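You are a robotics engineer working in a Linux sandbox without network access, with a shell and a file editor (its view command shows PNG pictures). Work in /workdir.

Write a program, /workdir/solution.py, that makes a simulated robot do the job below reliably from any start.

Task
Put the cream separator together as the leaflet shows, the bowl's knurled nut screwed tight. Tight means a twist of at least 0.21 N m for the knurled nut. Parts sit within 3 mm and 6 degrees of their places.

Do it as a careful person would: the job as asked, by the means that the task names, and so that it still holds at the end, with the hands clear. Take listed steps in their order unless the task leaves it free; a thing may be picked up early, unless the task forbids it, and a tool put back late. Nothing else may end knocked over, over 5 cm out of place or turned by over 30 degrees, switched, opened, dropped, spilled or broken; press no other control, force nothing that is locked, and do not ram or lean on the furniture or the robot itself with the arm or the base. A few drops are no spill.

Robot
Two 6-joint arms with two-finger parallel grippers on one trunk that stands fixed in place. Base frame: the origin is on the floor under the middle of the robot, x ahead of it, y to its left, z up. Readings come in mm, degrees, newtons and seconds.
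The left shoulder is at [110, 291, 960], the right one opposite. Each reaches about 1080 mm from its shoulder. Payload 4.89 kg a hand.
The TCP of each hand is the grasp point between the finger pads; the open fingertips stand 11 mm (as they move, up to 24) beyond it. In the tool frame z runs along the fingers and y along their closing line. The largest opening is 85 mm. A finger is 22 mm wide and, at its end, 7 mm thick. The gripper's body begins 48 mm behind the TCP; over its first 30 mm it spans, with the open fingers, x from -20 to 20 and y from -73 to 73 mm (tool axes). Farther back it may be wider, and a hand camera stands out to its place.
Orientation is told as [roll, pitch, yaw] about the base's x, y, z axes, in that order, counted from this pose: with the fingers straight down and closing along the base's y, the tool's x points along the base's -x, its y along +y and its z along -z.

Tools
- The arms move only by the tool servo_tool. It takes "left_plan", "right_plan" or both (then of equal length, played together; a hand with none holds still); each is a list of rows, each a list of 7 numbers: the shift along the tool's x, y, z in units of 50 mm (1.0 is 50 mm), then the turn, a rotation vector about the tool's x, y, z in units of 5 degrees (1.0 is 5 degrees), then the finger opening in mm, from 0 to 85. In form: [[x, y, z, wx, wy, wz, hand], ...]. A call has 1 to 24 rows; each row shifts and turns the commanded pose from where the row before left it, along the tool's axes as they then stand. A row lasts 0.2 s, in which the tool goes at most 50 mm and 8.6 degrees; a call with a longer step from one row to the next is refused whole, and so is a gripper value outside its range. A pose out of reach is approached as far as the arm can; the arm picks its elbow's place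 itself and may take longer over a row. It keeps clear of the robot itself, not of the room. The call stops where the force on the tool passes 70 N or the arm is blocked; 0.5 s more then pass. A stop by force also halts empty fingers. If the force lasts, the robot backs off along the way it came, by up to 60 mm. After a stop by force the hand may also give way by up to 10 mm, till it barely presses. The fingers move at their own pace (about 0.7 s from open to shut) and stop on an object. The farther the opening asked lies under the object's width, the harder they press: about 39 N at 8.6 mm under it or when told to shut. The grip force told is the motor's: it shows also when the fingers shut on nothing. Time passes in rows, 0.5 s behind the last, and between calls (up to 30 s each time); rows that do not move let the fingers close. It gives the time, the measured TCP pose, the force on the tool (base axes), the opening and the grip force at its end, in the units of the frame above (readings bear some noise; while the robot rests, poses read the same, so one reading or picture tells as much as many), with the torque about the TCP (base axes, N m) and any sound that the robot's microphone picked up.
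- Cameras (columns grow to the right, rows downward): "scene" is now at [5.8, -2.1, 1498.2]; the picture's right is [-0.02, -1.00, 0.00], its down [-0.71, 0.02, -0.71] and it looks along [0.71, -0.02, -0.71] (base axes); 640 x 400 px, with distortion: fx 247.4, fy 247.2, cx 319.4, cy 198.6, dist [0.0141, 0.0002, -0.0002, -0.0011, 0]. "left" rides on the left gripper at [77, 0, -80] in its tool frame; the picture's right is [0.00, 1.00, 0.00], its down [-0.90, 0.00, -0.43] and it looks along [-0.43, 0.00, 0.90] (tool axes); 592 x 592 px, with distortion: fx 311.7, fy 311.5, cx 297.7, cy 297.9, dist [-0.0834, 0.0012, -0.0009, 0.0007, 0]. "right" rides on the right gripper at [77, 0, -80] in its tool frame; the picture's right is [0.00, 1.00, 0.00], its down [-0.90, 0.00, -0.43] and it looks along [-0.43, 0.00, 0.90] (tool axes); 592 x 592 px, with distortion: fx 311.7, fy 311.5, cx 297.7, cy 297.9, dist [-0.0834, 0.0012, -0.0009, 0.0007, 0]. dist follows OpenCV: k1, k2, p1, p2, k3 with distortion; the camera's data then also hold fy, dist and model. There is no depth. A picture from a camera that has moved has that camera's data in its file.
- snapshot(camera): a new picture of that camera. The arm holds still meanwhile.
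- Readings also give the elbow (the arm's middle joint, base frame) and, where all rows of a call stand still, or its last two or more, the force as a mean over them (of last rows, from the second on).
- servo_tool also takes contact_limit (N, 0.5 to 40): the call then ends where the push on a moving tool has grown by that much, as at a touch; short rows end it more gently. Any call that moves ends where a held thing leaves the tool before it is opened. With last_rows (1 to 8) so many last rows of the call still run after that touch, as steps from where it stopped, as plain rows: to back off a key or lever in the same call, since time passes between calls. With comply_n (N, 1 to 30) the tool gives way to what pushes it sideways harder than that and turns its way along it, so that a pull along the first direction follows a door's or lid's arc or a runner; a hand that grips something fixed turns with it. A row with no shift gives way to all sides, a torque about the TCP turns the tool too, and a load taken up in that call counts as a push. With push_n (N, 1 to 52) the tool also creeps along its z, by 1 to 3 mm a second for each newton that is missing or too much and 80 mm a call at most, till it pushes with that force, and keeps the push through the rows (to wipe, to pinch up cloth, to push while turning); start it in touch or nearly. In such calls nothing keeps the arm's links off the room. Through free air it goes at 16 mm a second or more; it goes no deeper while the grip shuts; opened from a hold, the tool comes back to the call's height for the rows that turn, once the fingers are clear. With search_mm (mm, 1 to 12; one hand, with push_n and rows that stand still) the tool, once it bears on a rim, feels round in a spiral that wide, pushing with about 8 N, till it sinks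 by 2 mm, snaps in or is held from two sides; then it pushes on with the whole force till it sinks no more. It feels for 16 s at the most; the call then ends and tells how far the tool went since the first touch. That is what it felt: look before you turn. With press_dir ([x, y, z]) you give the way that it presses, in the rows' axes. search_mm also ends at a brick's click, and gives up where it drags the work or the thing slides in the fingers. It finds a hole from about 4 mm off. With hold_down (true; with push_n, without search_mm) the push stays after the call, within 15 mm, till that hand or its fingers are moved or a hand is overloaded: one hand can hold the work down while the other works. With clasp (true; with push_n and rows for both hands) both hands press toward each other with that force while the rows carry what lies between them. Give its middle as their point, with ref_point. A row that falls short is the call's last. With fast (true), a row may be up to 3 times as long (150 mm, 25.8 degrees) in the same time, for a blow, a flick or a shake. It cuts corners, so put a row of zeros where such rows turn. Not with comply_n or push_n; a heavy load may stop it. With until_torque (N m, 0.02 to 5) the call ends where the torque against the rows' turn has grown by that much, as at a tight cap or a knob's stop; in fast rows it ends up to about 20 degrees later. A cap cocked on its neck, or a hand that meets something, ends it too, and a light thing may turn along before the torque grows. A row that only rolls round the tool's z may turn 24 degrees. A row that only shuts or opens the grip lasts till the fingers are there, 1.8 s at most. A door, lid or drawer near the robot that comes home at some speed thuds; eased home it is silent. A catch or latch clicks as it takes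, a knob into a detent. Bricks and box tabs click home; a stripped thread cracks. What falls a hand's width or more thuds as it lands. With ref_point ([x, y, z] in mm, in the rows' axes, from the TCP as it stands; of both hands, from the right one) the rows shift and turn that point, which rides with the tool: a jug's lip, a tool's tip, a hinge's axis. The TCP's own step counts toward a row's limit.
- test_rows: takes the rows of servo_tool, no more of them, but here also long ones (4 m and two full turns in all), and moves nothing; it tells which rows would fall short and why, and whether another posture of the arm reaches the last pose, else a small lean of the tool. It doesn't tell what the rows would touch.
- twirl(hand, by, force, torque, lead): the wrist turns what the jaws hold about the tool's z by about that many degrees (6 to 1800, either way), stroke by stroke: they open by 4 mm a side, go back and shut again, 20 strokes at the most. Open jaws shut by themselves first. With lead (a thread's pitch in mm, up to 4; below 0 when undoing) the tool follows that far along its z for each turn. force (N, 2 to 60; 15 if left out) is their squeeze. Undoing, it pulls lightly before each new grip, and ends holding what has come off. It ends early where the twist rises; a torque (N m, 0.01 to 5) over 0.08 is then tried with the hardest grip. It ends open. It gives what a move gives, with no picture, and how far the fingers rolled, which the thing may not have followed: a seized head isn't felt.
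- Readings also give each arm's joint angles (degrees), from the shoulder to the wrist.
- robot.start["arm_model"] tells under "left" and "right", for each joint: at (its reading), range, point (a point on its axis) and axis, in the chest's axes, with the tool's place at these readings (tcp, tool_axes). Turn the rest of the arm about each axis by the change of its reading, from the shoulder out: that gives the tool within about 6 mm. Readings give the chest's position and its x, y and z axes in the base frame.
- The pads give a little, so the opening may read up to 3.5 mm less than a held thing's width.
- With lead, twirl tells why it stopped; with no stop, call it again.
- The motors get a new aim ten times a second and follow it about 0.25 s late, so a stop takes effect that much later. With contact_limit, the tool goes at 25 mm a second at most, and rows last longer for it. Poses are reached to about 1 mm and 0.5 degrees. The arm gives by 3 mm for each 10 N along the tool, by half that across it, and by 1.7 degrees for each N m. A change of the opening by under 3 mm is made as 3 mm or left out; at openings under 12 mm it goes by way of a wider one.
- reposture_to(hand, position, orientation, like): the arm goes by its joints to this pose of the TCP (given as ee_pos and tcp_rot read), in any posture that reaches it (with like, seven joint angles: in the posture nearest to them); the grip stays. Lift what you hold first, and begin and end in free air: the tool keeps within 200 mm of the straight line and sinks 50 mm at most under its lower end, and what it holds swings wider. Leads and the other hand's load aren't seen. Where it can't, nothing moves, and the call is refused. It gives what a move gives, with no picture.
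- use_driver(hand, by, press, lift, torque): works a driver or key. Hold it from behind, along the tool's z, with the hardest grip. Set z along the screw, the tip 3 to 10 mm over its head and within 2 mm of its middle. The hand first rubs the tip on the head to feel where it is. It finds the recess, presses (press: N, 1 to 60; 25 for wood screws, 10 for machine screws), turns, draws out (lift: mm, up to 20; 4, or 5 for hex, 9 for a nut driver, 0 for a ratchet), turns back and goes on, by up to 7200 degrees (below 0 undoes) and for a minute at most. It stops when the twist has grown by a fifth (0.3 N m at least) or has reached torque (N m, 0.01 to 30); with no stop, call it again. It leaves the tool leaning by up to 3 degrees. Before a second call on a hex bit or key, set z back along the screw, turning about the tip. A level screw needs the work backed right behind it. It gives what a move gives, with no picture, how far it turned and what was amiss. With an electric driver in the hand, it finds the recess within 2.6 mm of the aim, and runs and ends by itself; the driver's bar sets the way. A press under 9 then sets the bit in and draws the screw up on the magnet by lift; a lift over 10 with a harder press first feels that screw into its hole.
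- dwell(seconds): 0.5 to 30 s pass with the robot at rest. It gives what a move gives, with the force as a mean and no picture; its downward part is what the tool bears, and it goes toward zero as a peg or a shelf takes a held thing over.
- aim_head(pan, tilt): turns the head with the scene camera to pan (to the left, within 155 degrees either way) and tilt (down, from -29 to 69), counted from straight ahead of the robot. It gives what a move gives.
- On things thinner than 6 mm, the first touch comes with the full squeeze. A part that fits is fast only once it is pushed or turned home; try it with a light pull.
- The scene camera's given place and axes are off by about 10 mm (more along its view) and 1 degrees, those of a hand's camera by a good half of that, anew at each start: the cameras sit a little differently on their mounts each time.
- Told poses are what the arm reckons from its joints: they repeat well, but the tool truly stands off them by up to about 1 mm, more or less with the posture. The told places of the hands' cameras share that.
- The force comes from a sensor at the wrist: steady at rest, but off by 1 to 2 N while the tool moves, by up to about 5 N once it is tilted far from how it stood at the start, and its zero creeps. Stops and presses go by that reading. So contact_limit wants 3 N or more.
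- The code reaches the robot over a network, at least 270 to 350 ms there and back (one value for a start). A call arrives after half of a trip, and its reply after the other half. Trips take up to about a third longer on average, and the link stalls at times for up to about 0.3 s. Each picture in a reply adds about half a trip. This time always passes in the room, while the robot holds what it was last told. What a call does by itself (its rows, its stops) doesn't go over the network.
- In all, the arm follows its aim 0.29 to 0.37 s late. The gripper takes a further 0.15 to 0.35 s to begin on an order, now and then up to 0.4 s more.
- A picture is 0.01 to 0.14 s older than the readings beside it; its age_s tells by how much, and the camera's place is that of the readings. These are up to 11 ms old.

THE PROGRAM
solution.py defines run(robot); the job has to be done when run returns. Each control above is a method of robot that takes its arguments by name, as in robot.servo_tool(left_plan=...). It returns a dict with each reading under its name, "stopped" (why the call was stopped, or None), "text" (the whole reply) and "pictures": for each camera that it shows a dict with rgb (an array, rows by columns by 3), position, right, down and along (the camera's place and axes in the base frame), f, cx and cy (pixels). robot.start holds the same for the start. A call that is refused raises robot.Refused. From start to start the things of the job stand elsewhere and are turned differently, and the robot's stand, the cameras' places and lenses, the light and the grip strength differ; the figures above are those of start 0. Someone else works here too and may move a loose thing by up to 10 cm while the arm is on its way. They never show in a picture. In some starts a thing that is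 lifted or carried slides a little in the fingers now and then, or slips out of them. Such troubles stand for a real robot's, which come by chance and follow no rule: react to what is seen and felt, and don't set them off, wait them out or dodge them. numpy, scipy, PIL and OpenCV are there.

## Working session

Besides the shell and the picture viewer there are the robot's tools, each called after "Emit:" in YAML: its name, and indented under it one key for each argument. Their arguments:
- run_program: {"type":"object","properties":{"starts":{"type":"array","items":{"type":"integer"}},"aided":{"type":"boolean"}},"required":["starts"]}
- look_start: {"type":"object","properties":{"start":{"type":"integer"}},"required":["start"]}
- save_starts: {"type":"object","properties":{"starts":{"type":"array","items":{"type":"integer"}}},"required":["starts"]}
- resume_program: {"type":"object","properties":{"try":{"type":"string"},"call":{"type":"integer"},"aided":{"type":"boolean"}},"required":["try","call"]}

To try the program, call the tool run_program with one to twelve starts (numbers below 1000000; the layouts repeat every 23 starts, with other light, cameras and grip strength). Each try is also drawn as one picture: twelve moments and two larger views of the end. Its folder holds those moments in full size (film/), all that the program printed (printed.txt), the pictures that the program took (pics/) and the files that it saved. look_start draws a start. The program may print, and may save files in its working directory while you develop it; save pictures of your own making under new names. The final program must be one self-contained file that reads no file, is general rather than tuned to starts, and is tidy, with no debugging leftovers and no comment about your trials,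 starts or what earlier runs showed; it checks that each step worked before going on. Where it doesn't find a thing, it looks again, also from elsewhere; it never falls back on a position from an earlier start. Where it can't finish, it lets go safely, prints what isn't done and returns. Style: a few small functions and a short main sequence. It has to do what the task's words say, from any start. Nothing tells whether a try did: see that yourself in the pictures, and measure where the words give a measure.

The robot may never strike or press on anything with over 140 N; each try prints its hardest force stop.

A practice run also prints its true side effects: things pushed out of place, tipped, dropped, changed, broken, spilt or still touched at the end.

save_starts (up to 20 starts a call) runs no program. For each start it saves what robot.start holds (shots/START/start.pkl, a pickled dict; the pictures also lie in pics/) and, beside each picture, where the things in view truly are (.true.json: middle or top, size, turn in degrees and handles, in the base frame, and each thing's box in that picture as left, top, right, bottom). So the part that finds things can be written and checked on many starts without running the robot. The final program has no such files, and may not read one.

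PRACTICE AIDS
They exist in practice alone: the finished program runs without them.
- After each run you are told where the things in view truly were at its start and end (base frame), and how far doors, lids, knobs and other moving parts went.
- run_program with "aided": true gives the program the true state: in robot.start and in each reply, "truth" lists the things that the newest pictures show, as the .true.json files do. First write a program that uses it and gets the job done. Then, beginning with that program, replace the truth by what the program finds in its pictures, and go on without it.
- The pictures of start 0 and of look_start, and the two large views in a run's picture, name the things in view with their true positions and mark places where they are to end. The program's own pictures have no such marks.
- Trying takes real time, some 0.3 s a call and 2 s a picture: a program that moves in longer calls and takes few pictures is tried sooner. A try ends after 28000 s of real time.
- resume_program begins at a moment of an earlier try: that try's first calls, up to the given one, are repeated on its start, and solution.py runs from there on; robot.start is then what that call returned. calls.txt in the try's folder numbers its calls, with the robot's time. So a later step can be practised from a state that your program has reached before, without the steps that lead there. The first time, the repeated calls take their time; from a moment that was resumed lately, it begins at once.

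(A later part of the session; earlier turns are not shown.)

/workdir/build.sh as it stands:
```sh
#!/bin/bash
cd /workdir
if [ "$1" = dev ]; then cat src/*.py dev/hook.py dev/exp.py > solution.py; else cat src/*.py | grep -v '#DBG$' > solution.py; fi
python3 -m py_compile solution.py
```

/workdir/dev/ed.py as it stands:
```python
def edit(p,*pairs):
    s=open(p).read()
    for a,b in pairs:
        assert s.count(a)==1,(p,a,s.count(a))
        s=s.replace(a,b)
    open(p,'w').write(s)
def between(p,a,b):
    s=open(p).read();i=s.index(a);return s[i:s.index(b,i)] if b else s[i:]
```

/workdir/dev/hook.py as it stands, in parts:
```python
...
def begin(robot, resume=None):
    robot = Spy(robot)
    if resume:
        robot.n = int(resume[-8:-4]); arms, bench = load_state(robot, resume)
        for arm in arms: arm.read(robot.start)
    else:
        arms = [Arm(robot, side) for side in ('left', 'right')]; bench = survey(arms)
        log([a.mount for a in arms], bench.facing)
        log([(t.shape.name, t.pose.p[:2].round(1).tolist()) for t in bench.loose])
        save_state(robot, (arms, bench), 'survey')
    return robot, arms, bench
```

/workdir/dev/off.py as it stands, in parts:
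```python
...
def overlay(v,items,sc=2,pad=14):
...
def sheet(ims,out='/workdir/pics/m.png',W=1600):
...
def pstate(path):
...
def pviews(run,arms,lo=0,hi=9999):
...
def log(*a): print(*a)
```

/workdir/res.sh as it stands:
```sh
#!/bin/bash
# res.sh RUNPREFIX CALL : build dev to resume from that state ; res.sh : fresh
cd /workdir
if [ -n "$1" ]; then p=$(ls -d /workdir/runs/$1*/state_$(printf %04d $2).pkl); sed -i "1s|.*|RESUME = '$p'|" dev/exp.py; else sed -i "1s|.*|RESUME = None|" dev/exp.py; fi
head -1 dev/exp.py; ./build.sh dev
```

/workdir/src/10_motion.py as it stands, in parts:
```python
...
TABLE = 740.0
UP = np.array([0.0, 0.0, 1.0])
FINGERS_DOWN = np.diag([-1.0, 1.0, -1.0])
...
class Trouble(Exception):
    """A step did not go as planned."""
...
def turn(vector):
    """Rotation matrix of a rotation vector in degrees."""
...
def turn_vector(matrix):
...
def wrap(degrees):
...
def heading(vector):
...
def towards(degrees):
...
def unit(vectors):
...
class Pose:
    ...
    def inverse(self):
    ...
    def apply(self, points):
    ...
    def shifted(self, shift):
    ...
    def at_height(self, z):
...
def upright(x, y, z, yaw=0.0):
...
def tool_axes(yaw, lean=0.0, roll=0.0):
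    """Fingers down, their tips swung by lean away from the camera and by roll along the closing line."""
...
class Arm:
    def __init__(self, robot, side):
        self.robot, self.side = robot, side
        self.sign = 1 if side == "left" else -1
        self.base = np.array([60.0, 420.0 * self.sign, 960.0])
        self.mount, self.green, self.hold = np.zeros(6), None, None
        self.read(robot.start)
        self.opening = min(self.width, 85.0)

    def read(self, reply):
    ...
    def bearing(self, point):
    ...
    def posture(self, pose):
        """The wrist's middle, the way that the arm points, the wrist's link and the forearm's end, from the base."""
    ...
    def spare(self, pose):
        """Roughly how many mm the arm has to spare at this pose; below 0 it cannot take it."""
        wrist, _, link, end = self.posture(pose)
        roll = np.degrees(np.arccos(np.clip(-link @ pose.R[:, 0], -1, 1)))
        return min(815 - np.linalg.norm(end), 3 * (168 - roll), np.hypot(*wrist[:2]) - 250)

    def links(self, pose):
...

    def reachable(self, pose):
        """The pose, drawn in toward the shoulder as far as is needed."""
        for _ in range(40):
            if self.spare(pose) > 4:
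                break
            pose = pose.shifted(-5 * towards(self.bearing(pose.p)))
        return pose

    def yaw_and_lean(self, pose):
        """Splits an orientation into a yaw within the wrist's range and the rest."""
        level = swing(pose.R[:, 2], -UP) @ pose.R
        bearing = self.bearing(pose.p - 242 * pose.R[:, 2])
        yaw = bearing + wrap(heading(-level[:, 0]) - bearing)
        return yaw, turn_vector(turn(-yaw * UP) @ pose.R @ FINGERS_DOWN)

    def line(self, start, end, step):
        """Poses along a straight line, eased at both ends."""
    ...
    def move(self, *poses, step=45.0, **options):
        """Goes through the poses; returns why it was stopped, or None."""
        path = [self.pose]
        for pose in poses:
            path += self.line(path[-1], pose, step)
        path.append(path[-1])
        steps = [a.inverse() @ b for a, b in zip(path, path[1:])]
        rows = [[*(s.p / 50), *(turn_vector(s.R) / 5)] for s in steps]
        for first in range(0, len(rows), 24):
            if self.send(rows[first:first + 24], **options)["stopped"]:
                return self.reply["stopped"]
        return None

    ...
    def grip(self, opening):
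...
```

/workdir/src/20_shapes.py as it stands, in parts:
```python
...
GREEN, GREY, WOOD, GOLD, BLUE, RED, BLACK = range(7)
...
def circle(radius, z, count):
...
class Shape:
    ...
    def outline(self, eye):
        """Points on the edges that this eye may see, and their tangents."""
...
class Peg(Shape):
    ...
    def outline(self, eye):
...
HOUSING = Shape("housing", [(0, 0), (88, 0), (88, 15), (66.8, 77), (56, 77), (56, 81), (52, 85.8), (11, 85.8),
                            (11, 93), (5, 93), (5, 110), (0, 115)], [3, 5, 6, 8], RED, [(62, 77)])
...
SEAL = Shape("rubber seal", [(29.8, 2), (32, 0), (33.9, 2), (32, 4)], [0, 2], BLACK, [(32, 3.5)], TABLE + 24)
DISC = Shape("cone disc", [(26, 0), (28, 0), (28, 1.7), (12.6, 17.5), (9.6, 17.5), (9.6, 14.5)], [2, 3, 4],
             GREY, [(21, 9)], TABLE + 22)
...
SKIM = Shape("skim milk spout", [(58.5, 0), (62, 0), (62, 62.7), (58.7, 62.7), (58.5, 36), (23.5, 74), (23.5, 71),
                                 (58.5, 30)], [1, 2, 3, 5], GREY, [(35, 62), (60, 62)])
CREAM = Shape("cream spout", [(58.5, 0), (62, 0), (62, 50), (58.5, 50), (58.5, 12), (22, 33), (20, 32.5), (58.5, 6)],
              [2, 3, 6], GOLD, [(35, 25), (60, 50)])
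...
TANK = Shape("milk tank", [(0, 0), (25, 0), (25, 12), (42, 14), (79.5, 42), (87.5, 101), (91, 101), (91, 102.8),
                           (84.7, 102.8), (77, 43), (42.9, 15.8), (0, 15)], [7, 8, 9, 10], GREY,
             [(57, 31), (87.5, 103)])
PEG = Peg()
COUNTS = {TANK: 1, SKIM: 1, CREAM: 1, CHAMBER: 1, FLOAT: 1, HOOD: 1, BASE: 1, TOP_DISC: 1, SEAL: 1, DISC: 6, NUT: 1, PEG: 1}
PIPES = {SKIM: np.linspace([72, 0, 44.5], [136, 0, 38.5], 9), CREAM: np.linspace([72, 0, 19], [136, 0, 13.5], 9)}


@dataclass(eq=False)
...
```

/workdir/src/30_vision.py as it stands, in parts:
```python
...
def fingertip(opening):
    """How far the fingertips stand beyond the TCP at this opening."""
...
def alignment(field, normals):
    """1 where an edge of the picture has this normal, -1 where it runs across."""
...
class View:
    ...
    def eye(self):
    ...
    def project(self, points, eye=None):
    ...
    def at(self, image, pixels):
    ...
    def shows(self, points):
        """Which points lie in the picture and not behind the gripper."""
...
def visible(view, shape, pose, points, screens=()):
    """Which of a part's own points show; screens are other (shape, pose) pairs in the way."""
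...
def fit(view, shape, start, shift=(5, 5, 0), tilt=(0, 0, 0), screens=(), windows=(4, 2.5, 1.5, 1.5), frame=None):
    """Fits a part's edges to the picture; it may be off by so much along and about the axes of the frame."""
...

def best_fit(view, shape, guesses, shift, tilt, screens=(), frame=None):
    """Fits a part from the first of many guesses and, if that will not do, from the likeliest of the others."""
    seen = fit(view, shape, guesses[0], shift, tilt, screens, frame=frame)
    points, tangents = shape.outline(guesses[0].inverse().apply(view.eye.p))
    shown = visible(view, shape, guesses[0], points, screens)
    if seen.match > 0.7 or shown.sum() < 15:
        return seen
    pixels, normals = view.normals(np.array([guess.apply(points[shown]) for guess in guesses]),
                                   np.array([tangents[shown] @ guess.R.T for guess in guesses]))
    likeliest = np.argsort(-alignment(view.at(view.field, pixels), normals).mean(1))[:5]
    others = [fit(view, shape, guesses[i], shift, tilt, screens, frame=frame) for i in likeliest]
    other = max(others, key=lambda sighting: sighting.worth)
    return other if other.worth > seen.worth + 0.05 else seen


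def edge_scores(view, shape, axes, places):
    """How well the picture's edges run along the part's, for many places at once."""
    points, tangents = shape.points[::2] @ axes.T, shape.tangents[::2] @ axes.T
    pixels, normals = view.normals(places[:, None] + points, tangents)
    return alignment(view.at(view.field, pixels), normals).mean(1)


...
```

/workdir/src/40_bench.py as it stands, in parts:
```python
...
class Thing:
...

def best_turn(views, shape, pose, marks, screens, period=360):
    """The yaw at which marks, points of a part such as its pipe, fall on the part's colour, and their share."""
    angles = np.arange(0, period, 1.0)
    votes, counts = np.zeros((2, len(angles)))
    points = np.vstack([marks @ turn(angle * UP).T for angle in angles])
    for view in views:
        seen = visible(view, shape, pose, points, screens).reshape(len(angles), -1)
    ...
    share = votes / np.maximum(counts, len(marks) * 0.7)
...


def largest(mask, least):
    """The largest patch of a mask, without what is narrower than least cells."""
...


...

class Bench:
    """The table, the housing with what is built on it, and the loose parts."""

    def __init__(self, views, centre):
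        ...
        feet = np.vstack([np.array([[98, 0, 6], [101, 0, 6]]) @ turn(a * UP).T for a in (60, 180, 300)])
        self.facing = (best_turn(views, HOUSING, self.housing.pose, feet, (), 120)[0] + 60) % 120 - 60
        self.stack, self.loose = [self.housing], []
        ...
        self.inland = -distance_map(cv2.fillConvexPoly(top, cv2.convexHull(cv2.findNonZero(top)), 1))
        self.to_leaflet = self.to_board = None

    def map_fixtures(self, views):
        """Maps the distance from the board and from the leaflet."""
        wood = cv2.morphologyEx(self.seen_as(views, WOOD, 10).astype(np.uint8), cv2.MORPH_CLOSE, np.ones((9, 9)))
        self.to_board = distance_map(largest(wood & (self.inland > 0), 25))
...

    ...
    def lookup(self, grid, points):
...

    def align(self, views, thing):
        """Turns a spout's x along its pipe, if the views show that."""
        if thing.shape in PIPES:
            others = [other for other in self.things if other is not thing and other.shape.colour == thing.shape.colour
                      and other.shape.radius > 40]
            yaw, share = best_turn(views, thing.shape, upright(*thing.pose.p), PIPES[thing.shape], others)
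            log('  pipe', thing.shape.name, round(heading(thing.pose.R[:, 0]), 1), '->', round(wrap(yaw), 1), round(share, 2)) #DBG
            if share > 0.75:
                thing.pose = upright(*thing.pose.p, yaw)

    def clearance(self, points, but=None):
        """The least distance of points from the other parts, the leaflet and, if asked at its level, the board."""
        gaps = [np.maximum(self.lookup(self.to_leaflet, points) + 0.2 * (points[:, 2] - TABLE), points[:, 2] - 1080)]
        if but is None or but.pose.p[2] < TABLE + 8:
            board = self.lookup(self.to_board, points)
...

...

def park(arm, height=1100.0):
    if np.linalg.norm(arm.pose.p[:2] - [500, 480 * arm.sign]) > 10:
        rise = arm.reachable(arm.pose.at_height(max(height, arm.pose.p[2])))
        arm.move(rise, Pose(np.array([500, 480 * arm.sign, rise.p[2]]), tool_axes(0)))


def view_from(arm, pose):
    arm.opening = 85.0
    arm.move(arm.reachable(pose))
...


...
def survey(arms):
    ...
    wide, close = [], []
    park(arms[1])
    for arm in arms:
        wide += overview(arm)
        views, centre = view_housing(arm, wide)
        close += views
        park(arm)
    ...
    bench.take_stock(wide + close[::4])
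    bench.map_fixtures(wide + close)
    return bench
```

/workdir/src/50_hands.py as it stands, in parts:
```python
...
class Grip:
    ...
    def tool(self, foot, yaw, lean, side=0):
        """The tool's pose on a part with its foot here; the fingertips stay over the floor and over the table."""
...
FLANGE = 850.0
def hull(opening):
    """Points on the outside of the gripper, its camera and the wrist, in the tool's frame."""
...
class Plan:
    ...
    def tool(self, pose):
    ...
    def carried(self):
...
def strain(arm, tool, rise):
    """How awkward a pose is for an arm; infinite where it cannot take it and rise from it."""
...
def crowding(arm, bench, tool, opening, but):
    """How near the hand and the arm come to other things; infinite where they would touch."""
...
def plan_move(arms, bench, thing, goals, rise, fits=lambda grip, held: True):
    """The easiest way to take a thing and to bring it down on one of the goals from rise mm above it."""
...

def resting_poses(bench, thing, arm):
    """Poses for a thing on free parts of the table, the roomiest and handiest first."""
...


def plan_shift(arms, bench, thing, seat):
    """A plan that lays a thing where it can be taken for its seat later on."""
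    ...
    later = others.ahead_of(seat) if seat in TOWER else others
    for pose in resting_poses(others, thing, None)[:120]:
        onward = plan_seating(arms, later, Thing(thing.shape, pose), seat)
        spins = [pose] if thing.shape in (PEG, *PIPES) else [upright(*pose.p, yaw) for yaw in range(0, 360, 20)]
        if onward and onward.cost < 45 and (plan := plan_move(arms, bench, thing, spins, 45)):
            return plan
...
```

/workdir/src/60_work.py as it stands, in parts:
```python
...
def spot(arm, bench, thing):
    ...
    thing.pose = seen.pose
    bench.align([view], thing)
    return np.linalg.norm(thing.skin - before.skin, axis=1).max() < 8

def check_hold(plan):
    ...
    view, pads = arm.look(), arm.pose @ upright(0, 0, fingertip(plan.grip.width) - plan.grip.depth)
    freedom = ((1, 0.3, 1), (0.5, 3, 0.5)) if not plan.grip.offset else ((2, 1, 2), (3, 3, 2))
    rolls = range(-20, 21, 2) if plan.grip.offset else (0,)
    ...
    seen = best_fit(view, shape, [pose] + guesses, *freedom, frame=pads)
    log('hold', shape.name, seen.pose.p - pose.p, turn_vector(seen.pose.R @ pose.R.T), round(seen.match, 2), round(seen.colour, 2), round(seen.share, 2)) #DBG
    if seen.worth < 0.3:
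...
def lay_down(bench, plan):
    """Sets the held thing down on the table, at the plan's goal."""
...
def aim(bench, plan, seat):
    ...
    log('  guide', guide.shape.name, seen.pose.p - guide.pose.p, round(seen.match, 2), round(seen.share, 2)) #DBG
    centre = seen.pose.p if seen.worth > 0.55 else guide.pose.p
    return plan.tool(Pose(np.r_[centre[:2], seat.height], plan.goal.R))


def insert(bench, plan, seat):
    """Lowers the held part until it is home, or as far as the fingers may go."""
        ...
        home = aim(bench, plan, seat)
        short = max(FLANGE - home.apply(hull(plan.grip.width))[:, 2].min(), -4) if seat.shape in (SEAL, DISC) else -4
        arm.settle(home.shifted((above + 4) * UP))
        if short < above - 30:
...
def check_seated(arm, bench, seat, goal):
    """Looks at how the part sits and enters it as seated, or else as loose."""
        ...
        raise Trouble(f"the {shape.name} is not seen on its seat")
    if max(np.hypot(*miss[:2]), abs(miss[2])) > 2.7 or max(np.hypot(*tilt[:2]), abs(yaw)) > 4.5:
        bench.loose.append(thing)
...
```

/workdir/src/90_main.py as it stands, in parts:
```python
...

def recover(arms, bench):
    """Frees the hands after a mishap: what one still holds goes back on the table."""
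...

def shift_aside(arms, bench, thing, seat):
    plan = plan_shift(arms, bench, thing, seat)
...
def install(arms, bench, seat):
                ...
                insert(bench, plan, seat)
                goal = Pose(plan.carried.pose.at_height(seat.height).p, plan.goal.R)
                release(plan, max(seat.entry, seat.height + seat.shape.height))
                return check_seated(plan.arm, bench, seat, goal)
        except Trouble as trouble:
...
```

```bash
cd /workdir; cat > dev/t3.py <<'E'
from off import *
arms,bench=pstate('/workdir/runs/018_start0/state_0368.pkl')
V=pviews('018_start0',arms,371,386)
def ov(v,sh,pose,sc=2):
    return overlay(v,[(sh,pose)],sc)
ims=[]
p0=upright(882.5,-468.68,740)
tool0=Pose(np.array([882.7,-382.2,838.5]),Rotation.from_euler('xyz',[-13.2,-.3,-.4],degrees=True).as_matrix()@FINGERS_DOWN)
held=tool0.inverse()@p0
for v in V[1:3]:
    pads=v.tool@upright(0,0,fingertip(7.5)-14)
    for fr in (((2,1,2),(3,3,2)),((4,4,4),(5,5,5))):
        s=fit(v,TANK,v.tool@held,*fr,frame=pads,windows=(7,4,2.5,1.5,1.5))
        print(s.pose.p,turn_vector(s.pose.R),s.match,(v.tool.inverse()@s.pose).p)
    ims.append(ov(v,TANK,s.pose))
sheet(ims)
E
cd dev; python3 t3.py
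```

```text
[ 885.06 -467.63  769.56] [ 0.05 -1.47  0.38] 0.47346202 [ -2.76 -61.28 115.18]
[ 884.97 -467.4   769.74] [ 0.02 -1.4   0.35] 0.4912213 [ -2.67 -61.09 114.95]
[750.04   0.6  972.97] [ 0.02  0.29 39.74] 0.4322738 [ -2.62 -61.23 114.56]
[749.48   0.86 973.54] [ 0.13  0.47 39.63] 0.43467507 [ -2.34 -60.83 113.89]
```

View /workdir/pics/m.png

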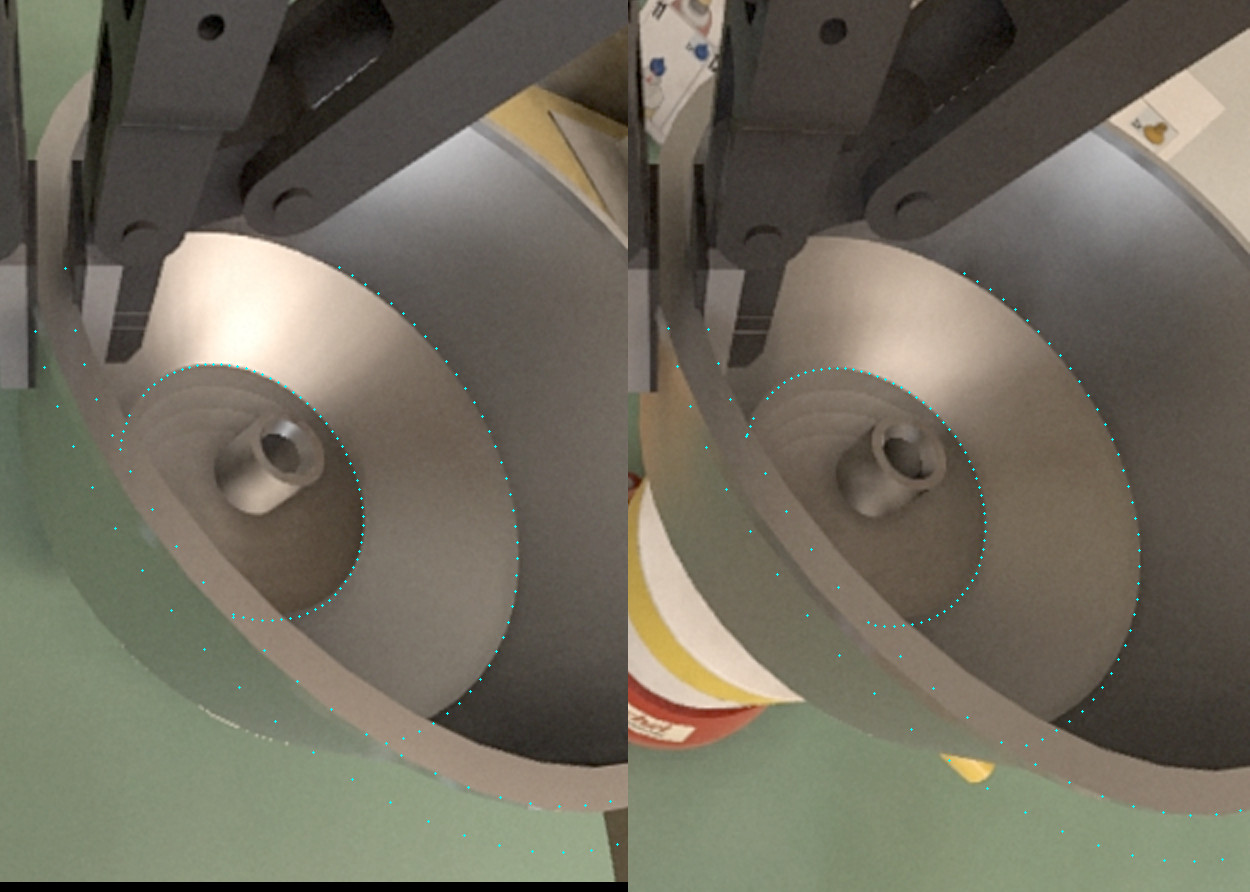

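```bash
cd /workdir && cat > /tmp/e.py <<'E'
import sys; sys.path.insert(0,'dev')
from ed import *
p='src/30_vision.py'
edit(p,(between(p,'def best_fit(','def edge_scores('),'''def hunt(view, shape, start, shift, tilt, screens=(), frame=None):
    """Like fit, for a part that may be far off: tries many poses by chance and narrows down on the likeliest."""
    frame = frame or upright(*start.p)
    seen = fit(view, shape, start, np.minimum(shift, 2), np.minimum(tilt, 3), screens, frame=frame)
    points, tangents = shape.outline(start.inverse().apply(view.eye.p))
    shown = np.flatnonzero(visible(view, shape, start, points, screens))
    if seen.match > 0.72 or len(shown) < 15:
        return seen
    local, shown = frame.inverse() @ start, shown[::len(shown) // 80 + 1]
    points, tangents = local.apply(points[shown]), tangents[shown] @ local.R.T
    chance, others = np.random.default_rng(0), []
    for reach in (0.3, 0.6, 1.0):
        changes = np.zeros((1, 6))
        for scale, blur in ((reach, 5), (0.3 * reach, 3), (0.1, 1.5), (0.03, 0.5)):
            changes = chance.choice(changes, 1500) + scale * np.r_[shift, tilt] * chance.standard_normal((1500, 6))
            turns = Rotation.from_rotvec(changes[:, 3:], degrees=True).as_matrix().transpose(0, 2, 1)
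            pixels, normals = view.normals(frame.apply(points @ turns + changes[:, None, :3]), tangents @ turns @ frame.R.T)
            scores = alignment(view.at(cv2.GaussianBlur(view.field, (0, 0), blur), pixels), normals).mean(1)
            changes = changes[np.argsort(-scores)[:60]]
        others += [fit(view, shape, frame @ Pose(change[:3], turn(change[3:])) @ local,
                       np.minimum(shift, 2), np.minimum(tilt, 3), screens, frame=frame) for change in changes[:2]]
    other = max(others, key=lambda sighting: sighting.worth)
    return other if other.worth > seen.worth + 0.03 else seen


'''))
E
python3 /tmp/e.py; cat > dev/t3.py <<'E'
from off import *
arms,bench=pstate('/workdir/runs/018_start0/state_0368.pkl')
V=pviews('018_start0',arms,371,386)
ims=[]
p0=upright(882.5,-468.68,740)
tool0=Pose(np.array([882.7,-382.2,838.5]),Rotation.from_euler('xyz',[-13.2,-.3,-.4],degrees=True).as_matrix()@FINGERS_DOWN)
held=tool0.inverse()@p0
for v in V[1:3]:
    pads=v.tool@upright(0,0,fingertip(7.5)-14);t=time.time()
    s=hunt(v,TANK,v.tool@held,(4,1,6),(8,12,6),frame=pads)
    print(s.pose.p,turn_vector(s.pose.R),s.match,(v.tool.inverse()@s.pose).p,time.time()-t)
    ims.append(overlay(v,[(TANK,s.pose)],1))
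for n,sh,pose in ((292,SKIM,upright(750.1,-.9,817.2,90)),(275,SKIM,upright(687.33,-192.67,740,-92)),(318,CREAM,upright(1014.5,-172.2,740,179.5)),(333,CREAM,upright(750.8,-.4,873.1,-91))):
    v=pviews('018_start0',arms,n,n)[0];im=v.rgb.copy()
    for u in v.project(pose.apply(PIPES[sh])): cv2.circle(im,tuple(int(x) for x in u.round()),1,(255,0,255),-1)
    ims.append(im[::-1,::-1])
sheet(ims,W=1500)
E
cd dev; python3 t3.py
```

```text
[ 886.03 -468.3   769.15] [-0.01  1.09  5.08] 0.9278206 [ -3.74 -61.83 115.74] 0.45661091804504395
[751.67   0.95 971.97] [-1.59  2.72 45.55] 0.85102487 [ -4.13 -61.75 115.67] 0.4668910503387451
```

View /workdir/pics/m.png

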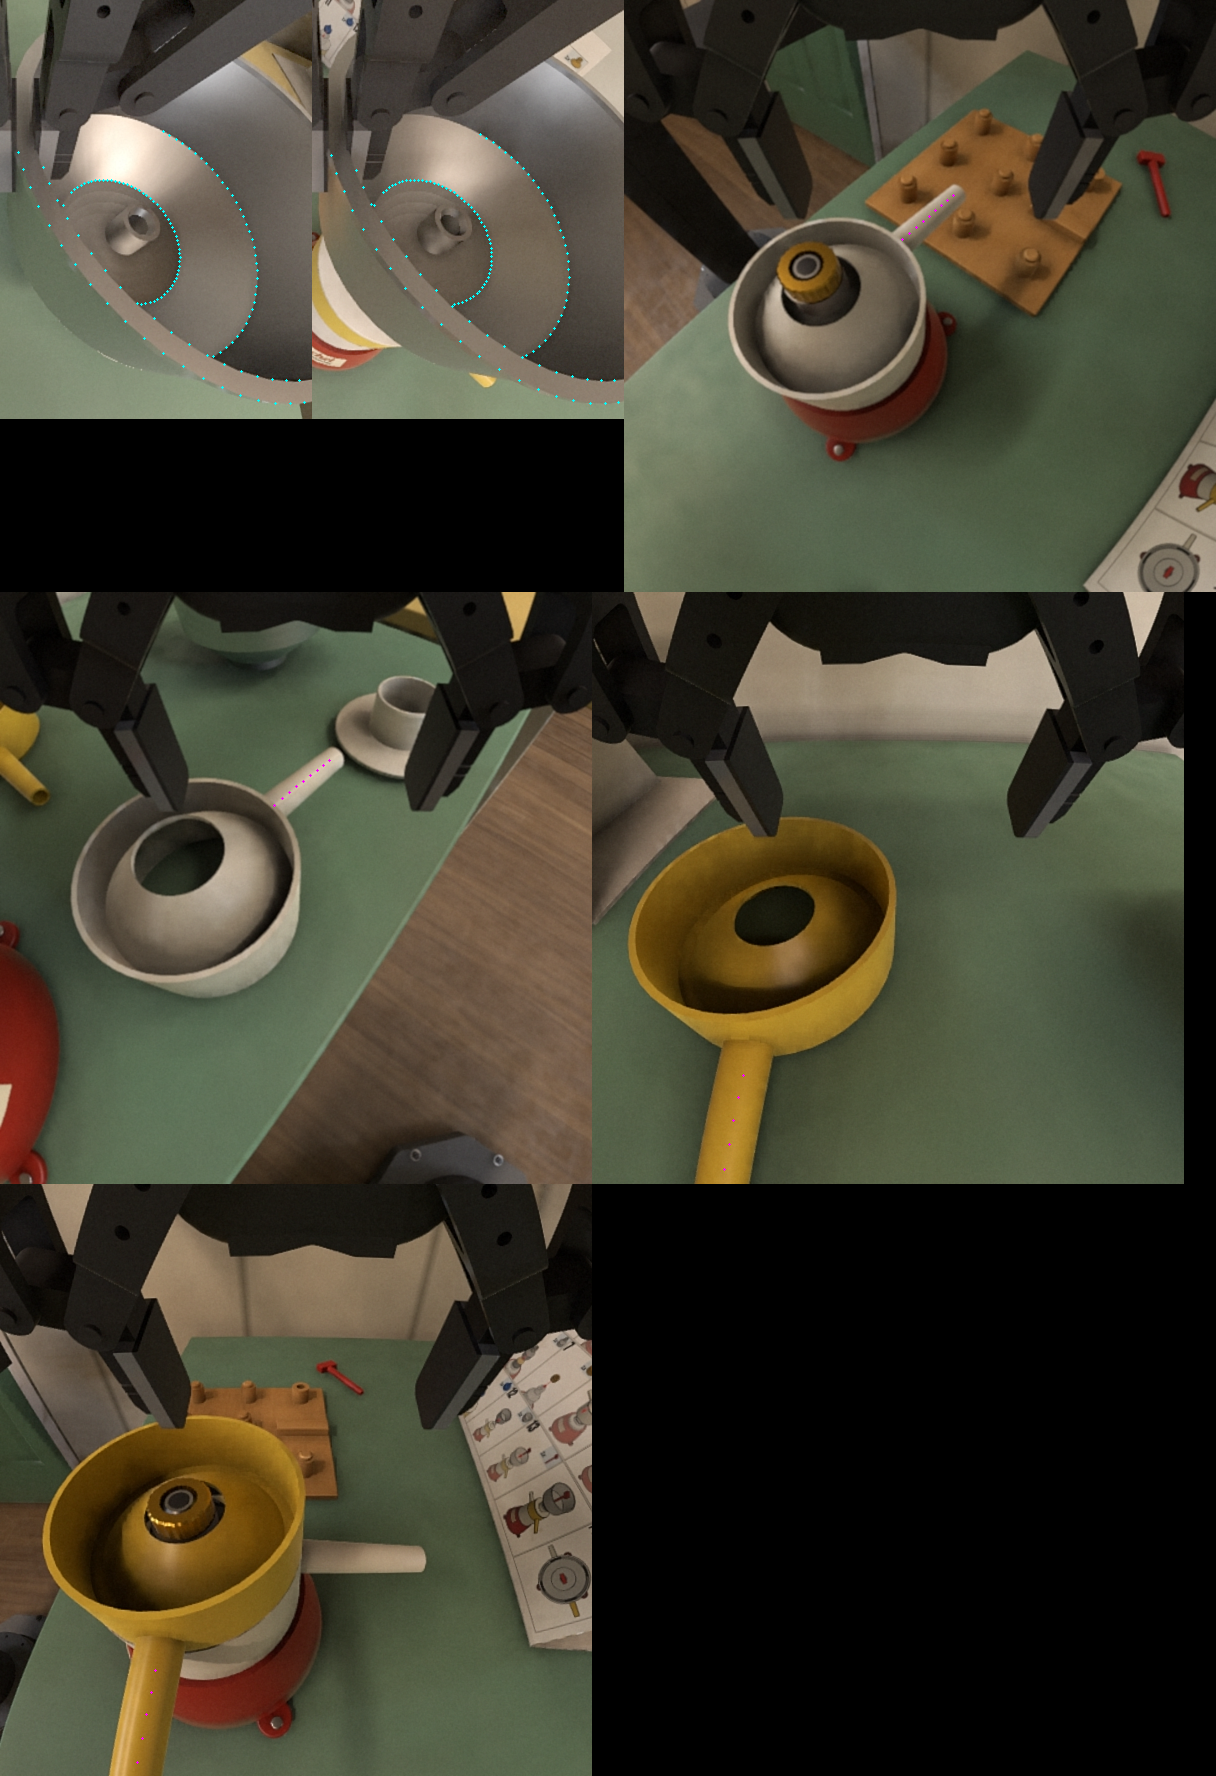

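```bash
cd /workdir && cat > dev/t3.py <<'E'
from off import *
arms,bench=pstate('/workdir/runs/018_start0/state_0368.pkl')
for n,sh,pose in ((292,SKIM,upright(750.1,-.9,817.2,90)),(275,SKIM,upright(687.33,-192.67,740,-92)),(318,CREAM,upright(1014.5,-172.2,740,179.5)),(333,CREAM,upright(750.8,-.4,873.1,-91)),(333,SKIM,upright(750.8,-.4,817.2,0))):
    v=pviews('018_start0',arms,n,n)[0]
    W=pose.apply(PIPES[sh]);al=unit(W[-1]-W[0]);side=unit(np.cross(al,v.eye.p-W))
    rs=np.arange(5,13,.1);out=[]
    for sg in (1,-1):
        px,nm=v.normals(W+sg*rs[:,None,None]*side,al)
        I=cv2.remap(v.image,px.astype(np.float32),None,cv2.INTER_CUBIC)
        g=np.linalg.norm(I[4:]-I[:-4],axis=2);out.append(rs[2:-2][g.argmax(0)])
    print(n,sh.name,(out[0]+out[1])/2,(out[0]-out[1])/2)
E
cd dev; python3 t3.py
```

```text
292 skim milk spout [ 9.95 10.1   9.75  9.65  9.4   9.4   9.1   8.75  8.6 ] [0.95 1.2  1.55 1.45 1.5  1.9  1.7  1.45 1.3 ]
275 skim milk spout [10.55 10.1   9.9   9.2   9.25  8.95  9.05  8.75  8.8 ] [1.65 0.8  1.1  1.   0.85 0.95 1.15 0.95 0.9 ]
318 cream spout [10.35 10.05  9.95  9.65  9.5   5.2   5.2   5.2   5.2 ] [ 0.15 -0.05 -0.05 -0.05  0.    0.    0.    0.    0.  ]
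333 cream spout [10.25 10.15  9.7   9.75  9.4   5.2   5.2   5.2   5.2 ] [ 0.15  0.05  0.3  -0.05  0.    0.    0.    0.    0.  ]
333 skim milk spout [10.2  10.25  9.95  9.65  9.2   9.2   8.9   8.65  8.6 ] [0.9  0.55 0.55 0.55 0.4  0.2  0.2  0.25 0.  ]
```

```bash
cd /workdir && cat > /tmp/e.py <<'E'
import sys; sys.path.insert(0,'dev')
from ed import *
p='src/10_motion.py'
edit(p,
('''        self.mount, self.green, self.hold = np.zeros(6), None, None
''','''        self.mount, self.green, self.hold = np.zeros(6), None, None
        self.left_limit = 470.0
'''),
('''        return min(815 - np.linalg.norm(end), 3 * (168 - roll), np.hypot(*wrist[:2]) - 250)
''','''        return min(815 - np.linalg.norm(end), 3 * (168 - roll), np.hypot(*wrist[:2]) - 250,
                   self.left_limit - 8 - self.base[1] - end[1])
'''),
(between(p,'    def reachable(','    def yaw_and_lean('),'''    def off_wall(self, pose, margin=0.0):
        """The pose, shifted to the right as far as is needed to keep the forearm off the wall."""
        while (excess := self.base[1] + self.posture(pose)[3][1] + margin - self.left_limit) > 0.5:
            pose = pose.shifted([0, -excess, 0])
        return pose

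    def reachable(self, pose):
        """The pose, drawn off the wall and in toward the shoulder as far as is needed."""
        for _ in range(40):
            pose = self.off_wall(pose, 13)
            if self.spare(pose) > 4:
                break
            pose = pose.shifted(-5 * towards(self.bearing(pose.p)))
        return pose

'''),
('''            path += self.line(path[-1], pose, step)
''','''            for waypoint in map(self.off_wall, self.line(path[-1], pose, step)):
                path += self.line(path[-1], waypoint, 48) if np.linalg.norm(waypoint.p - path[-1].p) > 48 else [waypoint]
'''))
p='src/20_shapes.py'
edit(p,('''np.linspace([72, 0, 19], [136, 0, 13.5], 9)}
''','''np.linspace([72, 0, 19], [136, 0, 13.5], 9)}
PIPE_RADII = np.linspace(10.3, 8.6, 9)
'''))
p='src/40_bench.py'
edit(p,(between(p,'def best_turn(','def largest('),'''def best_turn(views, thing, marks, radii=None, screens=(), period=360):
    """The yaw at which a row of marks shows the part's colour, and edges at these radii; and how well it does."""
    shape, pose = thing.shape, upright(*thing.pose.p)
    angles = np.arange(0, period, 0.5)
    local = np.array([marks @ turn(angle * UP).T for angle in angles])
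    points, along = pose.apply(local), unit(local[:, -1:] - local[:, :1])
    votes, counts = np.zeros((2, len(angles)))
    for view in views:
        seen = visible(view, shape, pose, local.reshape(-1, 3), screens).reshape(len(angles), -1)
        right = view.at(view.masks[shape.colour], view.project(points))
        if radii is not None:
            side = radii[:, None] * unit(np.cross(along, view.eye.p - points))
            pixels, normals = view.normals(np.array([points + side, points - side]), along)
            right = (0.4 + 0.6 * right) * alignment(view.at(view.field, pixels), normals).mean(0)
        votes, counts = votes + (seen * right).sum(1), counts + seen.sum(1)
    share = votes / np.maximum(counts, len(marks) * 0.7)
    near = np.arange(-24, 25)
    peak = max(range(len(angles)), key=lambda i: share[(i + near[22:-22]) % len(angles)].sum())
    weights = np.maximum(share[(peak + near) % len(angles)] - 0.5 * share[peak], 0)
    return angles[peak] + 0.5 * near @ weights / max(weights.sum(), 1e-6), share[peak]


'''),
('best_turn(views, HOUSING, self.housing.pose, feet, (), 120)','best_turn(views, self.housing, feet, period=120)'),
(between(p,'    def align(','    def clearance('),'''    def align(self, views, thing):
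        """Turns a spout's x along its pipe; false if the views do not show that."""
        if thing.shape not in PIPES:
            return True
        others = [other for other in self.things if other is not thing and other.shape.radius > 40]
        yaw, share = best_turn(views, thing, PIPES[thing.shape], PIPE_RADII, others)
        log('  pipe', thing.shape.name, round(heading(thing.pose.R[:, 0]), 1), '->', round(wrap(yaw), 1), round(share, 2)) #DBG
        if share > 0.35:
            thing.pose = upright(*thing.pose.p, yaw)
        return share > 0.35

'''),
('''        self.to_leaflet = self.to_board = None
''','''        self.to_leaflet = self.to_board = self.left_end = None
'''),
('''        """Maps the distance from the board and from the leaflet."""
''','''        """Maps the distance from the board and from the leaflet, and finds the table's end at the wall."""
        self.left_end = left_end(views)
'''),
('''        """The least distance of points from the other parts, the leaflet and, if asked at its level, the board."""
        gaps = [np.maximum(self.lookup(self.to_leaflet, points) + 0.2 * (points[:, 2] - TABLE), points[:, 2] - 1080)]
''','''        """The least distance of points from other parts, wall, leaflet and, if asked at its level, the board."""
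        gaps = [np.maximum(self.lookup(self.to_leaflet, points) + 0.2 * (points[:, 2] - TABLE), points[:, 2] - 1080),
                self.left_end + 25 - points[:, 1]]
'''),
('''class Bench:
''','''def left_end(views):
    """How far the table reaches to the left, where it meets the wall."""
    ys = np.arange(300, 900, 2.0)
    cells = np.stack(np.meshgrid(np.arange(650, 1150, 10.0), ys, [TABLE]), -1)[:, :, 0]
    green = np.any([view.shows(cells) & view.at(view.masks[GREEN], view.project(cells)) for view in views], 0)
    return ys[green.mean(1) > 0.3].max(initial=500)


class Bench:
'''),
(between(p,'def park(','def view_from('),'''def park(arm, height=1100.0):
    """Takes an arm out of the other's way."""
    aside = arm.reachable(Pose(np.array([500, 480 * arm.sign, max(height, arm.pose.p[2])]), tool_axes(0)))
    if np.linalg.norm((arm.pose.p - aside.p)[:2]) > 25:
        arm.move(arm.reachable(arm.pose.at_height(aside.p[2])), aside)


'''),
('''    park(arms[1])
    for arm in arms:
''','''    park(arms[1])
    arms[0].left_limit = left_end([view_from(arms[0], Pose(np.array([630, 320, 1090.0]), tool_axes(0)))]) - 50
    log('limit', arms[0].left_limit + 50) #DBG
    for arm in arms:
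'''),
('''    bench.map_fixtures(wide + close)
''','''    bench.map_fixtures(wide + close)
    arms[0].left_limit = bench.left_end - 30
    log('left end', bench.left_end) #DBG
'''))
p='src/60_work.py'
edit(p,(between(p,"    freedom = ((1, 0.3, 1)","    log('hold'"),'''    freedom = ((4, 1, 6), (8, 12, 6)) if plan.grip.offset else ((4, 0.3, 6), (0.5, 12, 0.5))
    seen = hunt(view, shape, pose, *freedom, frame=pads)
'''),
('''    centre = seen.pose.p if seen.worth > 0.55 else guide.pose.p
''','''    centre = seen.pose.p if seen.worth > 0.55 else guide.pose.p
    if seat.guide is not HOUSING and seat.shape is not PEG:
        centre = (centre + bench.housing.pose.p) / 2
'''),
('''        short = max(FLANGE - home.apply(hull(plan.grip.width))[:, 2].min(), -4) if seat.shape in (SEAL, DISC) else -4
''','''        floor = max(FLANGE, seat.height) if seat.shape in (SEAL, DISC) else TABLE
        short = max(floor - home.apply(hull(plan.grip.width))[:, 2].min(), -4)
'''),
('''    bench.align([view], thing)
    miss, tilt''','''    for yaw in (0, 60, -60):
        if bench.align([view], thing):
            break
        over = goal.p + (shape.height + 100) * UP
        view = view_from(arm, Pose(over, tool_axes(arm.bearing(over) + yaw)))
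    miss, tilt'''),
('''    if max(np.hypot(*miss[:2]), abs(miss[2])) > 2.7 or''','''    if np.hypot(*miss[:2]) > 2.5 or abs(miss[2]) > 3 or'''))
p='src/90_main.py'
edit(p,(between(p,'def recover(','def shift_aside('),'''def put_back(bench, plan):
    """Lays a held thing where it stood or, if that is no place for it, on a free part of the table."""
    places = [plan.thing.pose] if plan.thing.pose.p[2] < TABLE + 30 else []
    for place in places + resting_poses(bench, plan.thing):
        for pose in spins(plan.thing.shape, place):
            tool = plan.tool(pose)
            if strain(plan.arm, tool, 30) + crowding(plan.arm, bench, tool, plan.arm.width, plan.thing) < np.inf:
                plan.goal = pose
                return lay_down(bench, plan)
    raise Trouble(f"there is no place for the {plan.thing.shape.name}")


def recover(arms, bench):
    """Frees the hands after a mishap: what one still holds goes back on the table."""
    for arm in arms:
        if arm.hold and arm.width > arm.hold.grip.width - 3.5:
            put_back(bench, arm.hold)
        arm.hold = None
        if arm.pose.p[2] < 1090:
            arm.move(arm.reachable(arm.pose.shifted(60 * UP)), step=10.0)
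        arm.grip(85)


'''),
('''                goal = Pose(plan.carried.pose.at_height(seat.height).p, plan.goal.R)
''',''),
('check_seated(plan.arm, bench, seat, goal)','check_seated(plan.arm, bench, seat, plan.goal)'))
p='src/50_hands.py'
edit(p,('def resting_poses(bench, thing, arm):','def resting_poses(bench, thing):'),
('resting_poses(others, thing, None)','resting_poses(others, thing)'),
('''        spins = [pose] if thing.shape in (PEG, *PIPES) else [upright(*pose.p, yaw) for yaw in range(0, 360, 20)]
''',''),
('plan_move(arms, bench, thing, spins, 45)','plan_move(arms, bench, thing, spins(thing.shape, pose), 45)'),
('''def plan_shift(''','''def spins(shape, pose):
    """The poses that a part can take here without changing the room that it needs."""
    return [pose] if shape in (PEG, *PIPES) else [pose @ upright(0, 0, 0, yaw) for yaw in range(0, 360, 20)]


def plan_shift('''))
E
python3 /tmp/e.py && cat > dev/t3.py <<'E'
from off import *
arms,bench=pstate('/workdir/runs/017_start0/state_0032.pkl')
V=pviews('017_start0',arms,0,32);print(left_end(V[:1]),left_end(V))
t=time.time()
for th in bench.loose: bench.align(V,th)
print(time.time()-t)
bench.loose=[]
for n,sh,pose in ((292,SKIM,upright(750.1,-.9,817.2,90)),(275,SKIM,upright(687.33,-192.67,740,-92)),(299,SKIM,upright(750.1,-.9,817.2,90)),(316,SKIM,upright(750.1,-.9,817.2,0)),(318,CREAM,upright(1014.5,-172.2,740,179.5)),(333,CREAM,upright(750.8,-.4,873.1,-91)),(333,SKIM,upright(750.8,-.4,817.2,0))):
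    v=pviews('018_start0',arms,n,n)[0];bench.align([v],Thing(sh,pose))
E
cd dev; python3 t3.py
```

```text
648.0 648.0
  pipe skim milk spout -92.6 -> -92.8 0.83
  pipe cream spout 179.5 -> -179.7 0.89
7.66942834854126
  pipe skim milk spout 90.0 -> 89.1 0.82
  pipe skim milk spout -92.0 -> -92.5 0.87
  pipe skim milk spout 90.0 -> -161.6 0.08
  pipe skim milk spout 0.0 -> -19.5 0.08
  pipe cream spout 179.5 -> 179.5 0.75
  pipe cream spout -91.0 -> -91.1 0.68
  pipe skim milk spout 0.0 -> -0.2 0.91
```

```bash
cd /workdir && python3 - <<'E'
import sys; sys.path.insert(0,'dev')
from ed import *
edit('dev/hook.py',("        for arm in arms: arm.read(robot.start)\n","        for arm in arms: arm.read(robot.start); arm.__dict__.setdefault('left_limit', 618)\n        bench.__dict__.setdefault('left_end', 648)\n"))
E
./res.sh 018 386
```

```text
RESUME = '/workdir/runs/018_start0/state_0386.pkl'
```

Emit:
resume_program:
  try: "018_start0"
  call: 386

```text
start 0: the program ran to its end; ended at 1182 s after 42 calls; force stops 0; side effects: none; picture: runs/019_start0/film.png
truly, at the start (base frame, mm): bowl base middle [655.0, 524.0, 781.0], turned -161.0 degrees; rubber seal middle [825.0, 268.0, 766.0], turned -90.0 degrees; cone disc middle [655.0, 183.0, 771.0], turned -90.0 degrees; cone disc middle [655.0, 268.0, 771.0], turned -90.0 degrees; cone disc middle [654.0, 353.0, 771.0], turned -90.0 degrees; cone disc middle [740.0, 183.0, 771.0], turned -90.0 degrees; cone disc middle [740.0, 268.0, 771.0], turned -90.0 degrees; cone disc middle [739.0, 353.0, 771.0], turned -90.0 degrees; necked top disc middle [825.0, 183.0, 778.0], turned -90.0 degrees; bowl hood middle [871.0, 494.0, 768.0], turned 143.0 degrees; skim milk spout middle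 [686.0, -232.0, 777.0], turned 88.0 degrees; cream spout middle [975.0, -172.0, 765.0], turned 180.0 degrees; float chamber middle [668.0, -433.0, 763.0], turned 13.0 degrees; float middle [630.0, 70.0, 756.0], turned -32.0 degrees; milk tank middle [882.0, -469.0, 791.0], turned 6.0 degrees; tap peg middle [748.0, 112.0, 747.0], turned -92.0 degrees
truly, at the end (base frame, mm): skim milk spout middle [790.0, -1.0, 854.0], turned -180.0 degrees; cream spout middle [751.0, -39.0, 898.0], turned -91.0 degrees; float chamber middle [751.0, 2.0, 939.0], turned 43.0 degrees; milk tank middle [750.0, 2.0, 1002.0], turned 50.0 degrees; tap peg middle [750.0, 2.0, 1027.0], turned 90.0 degrees
done
```

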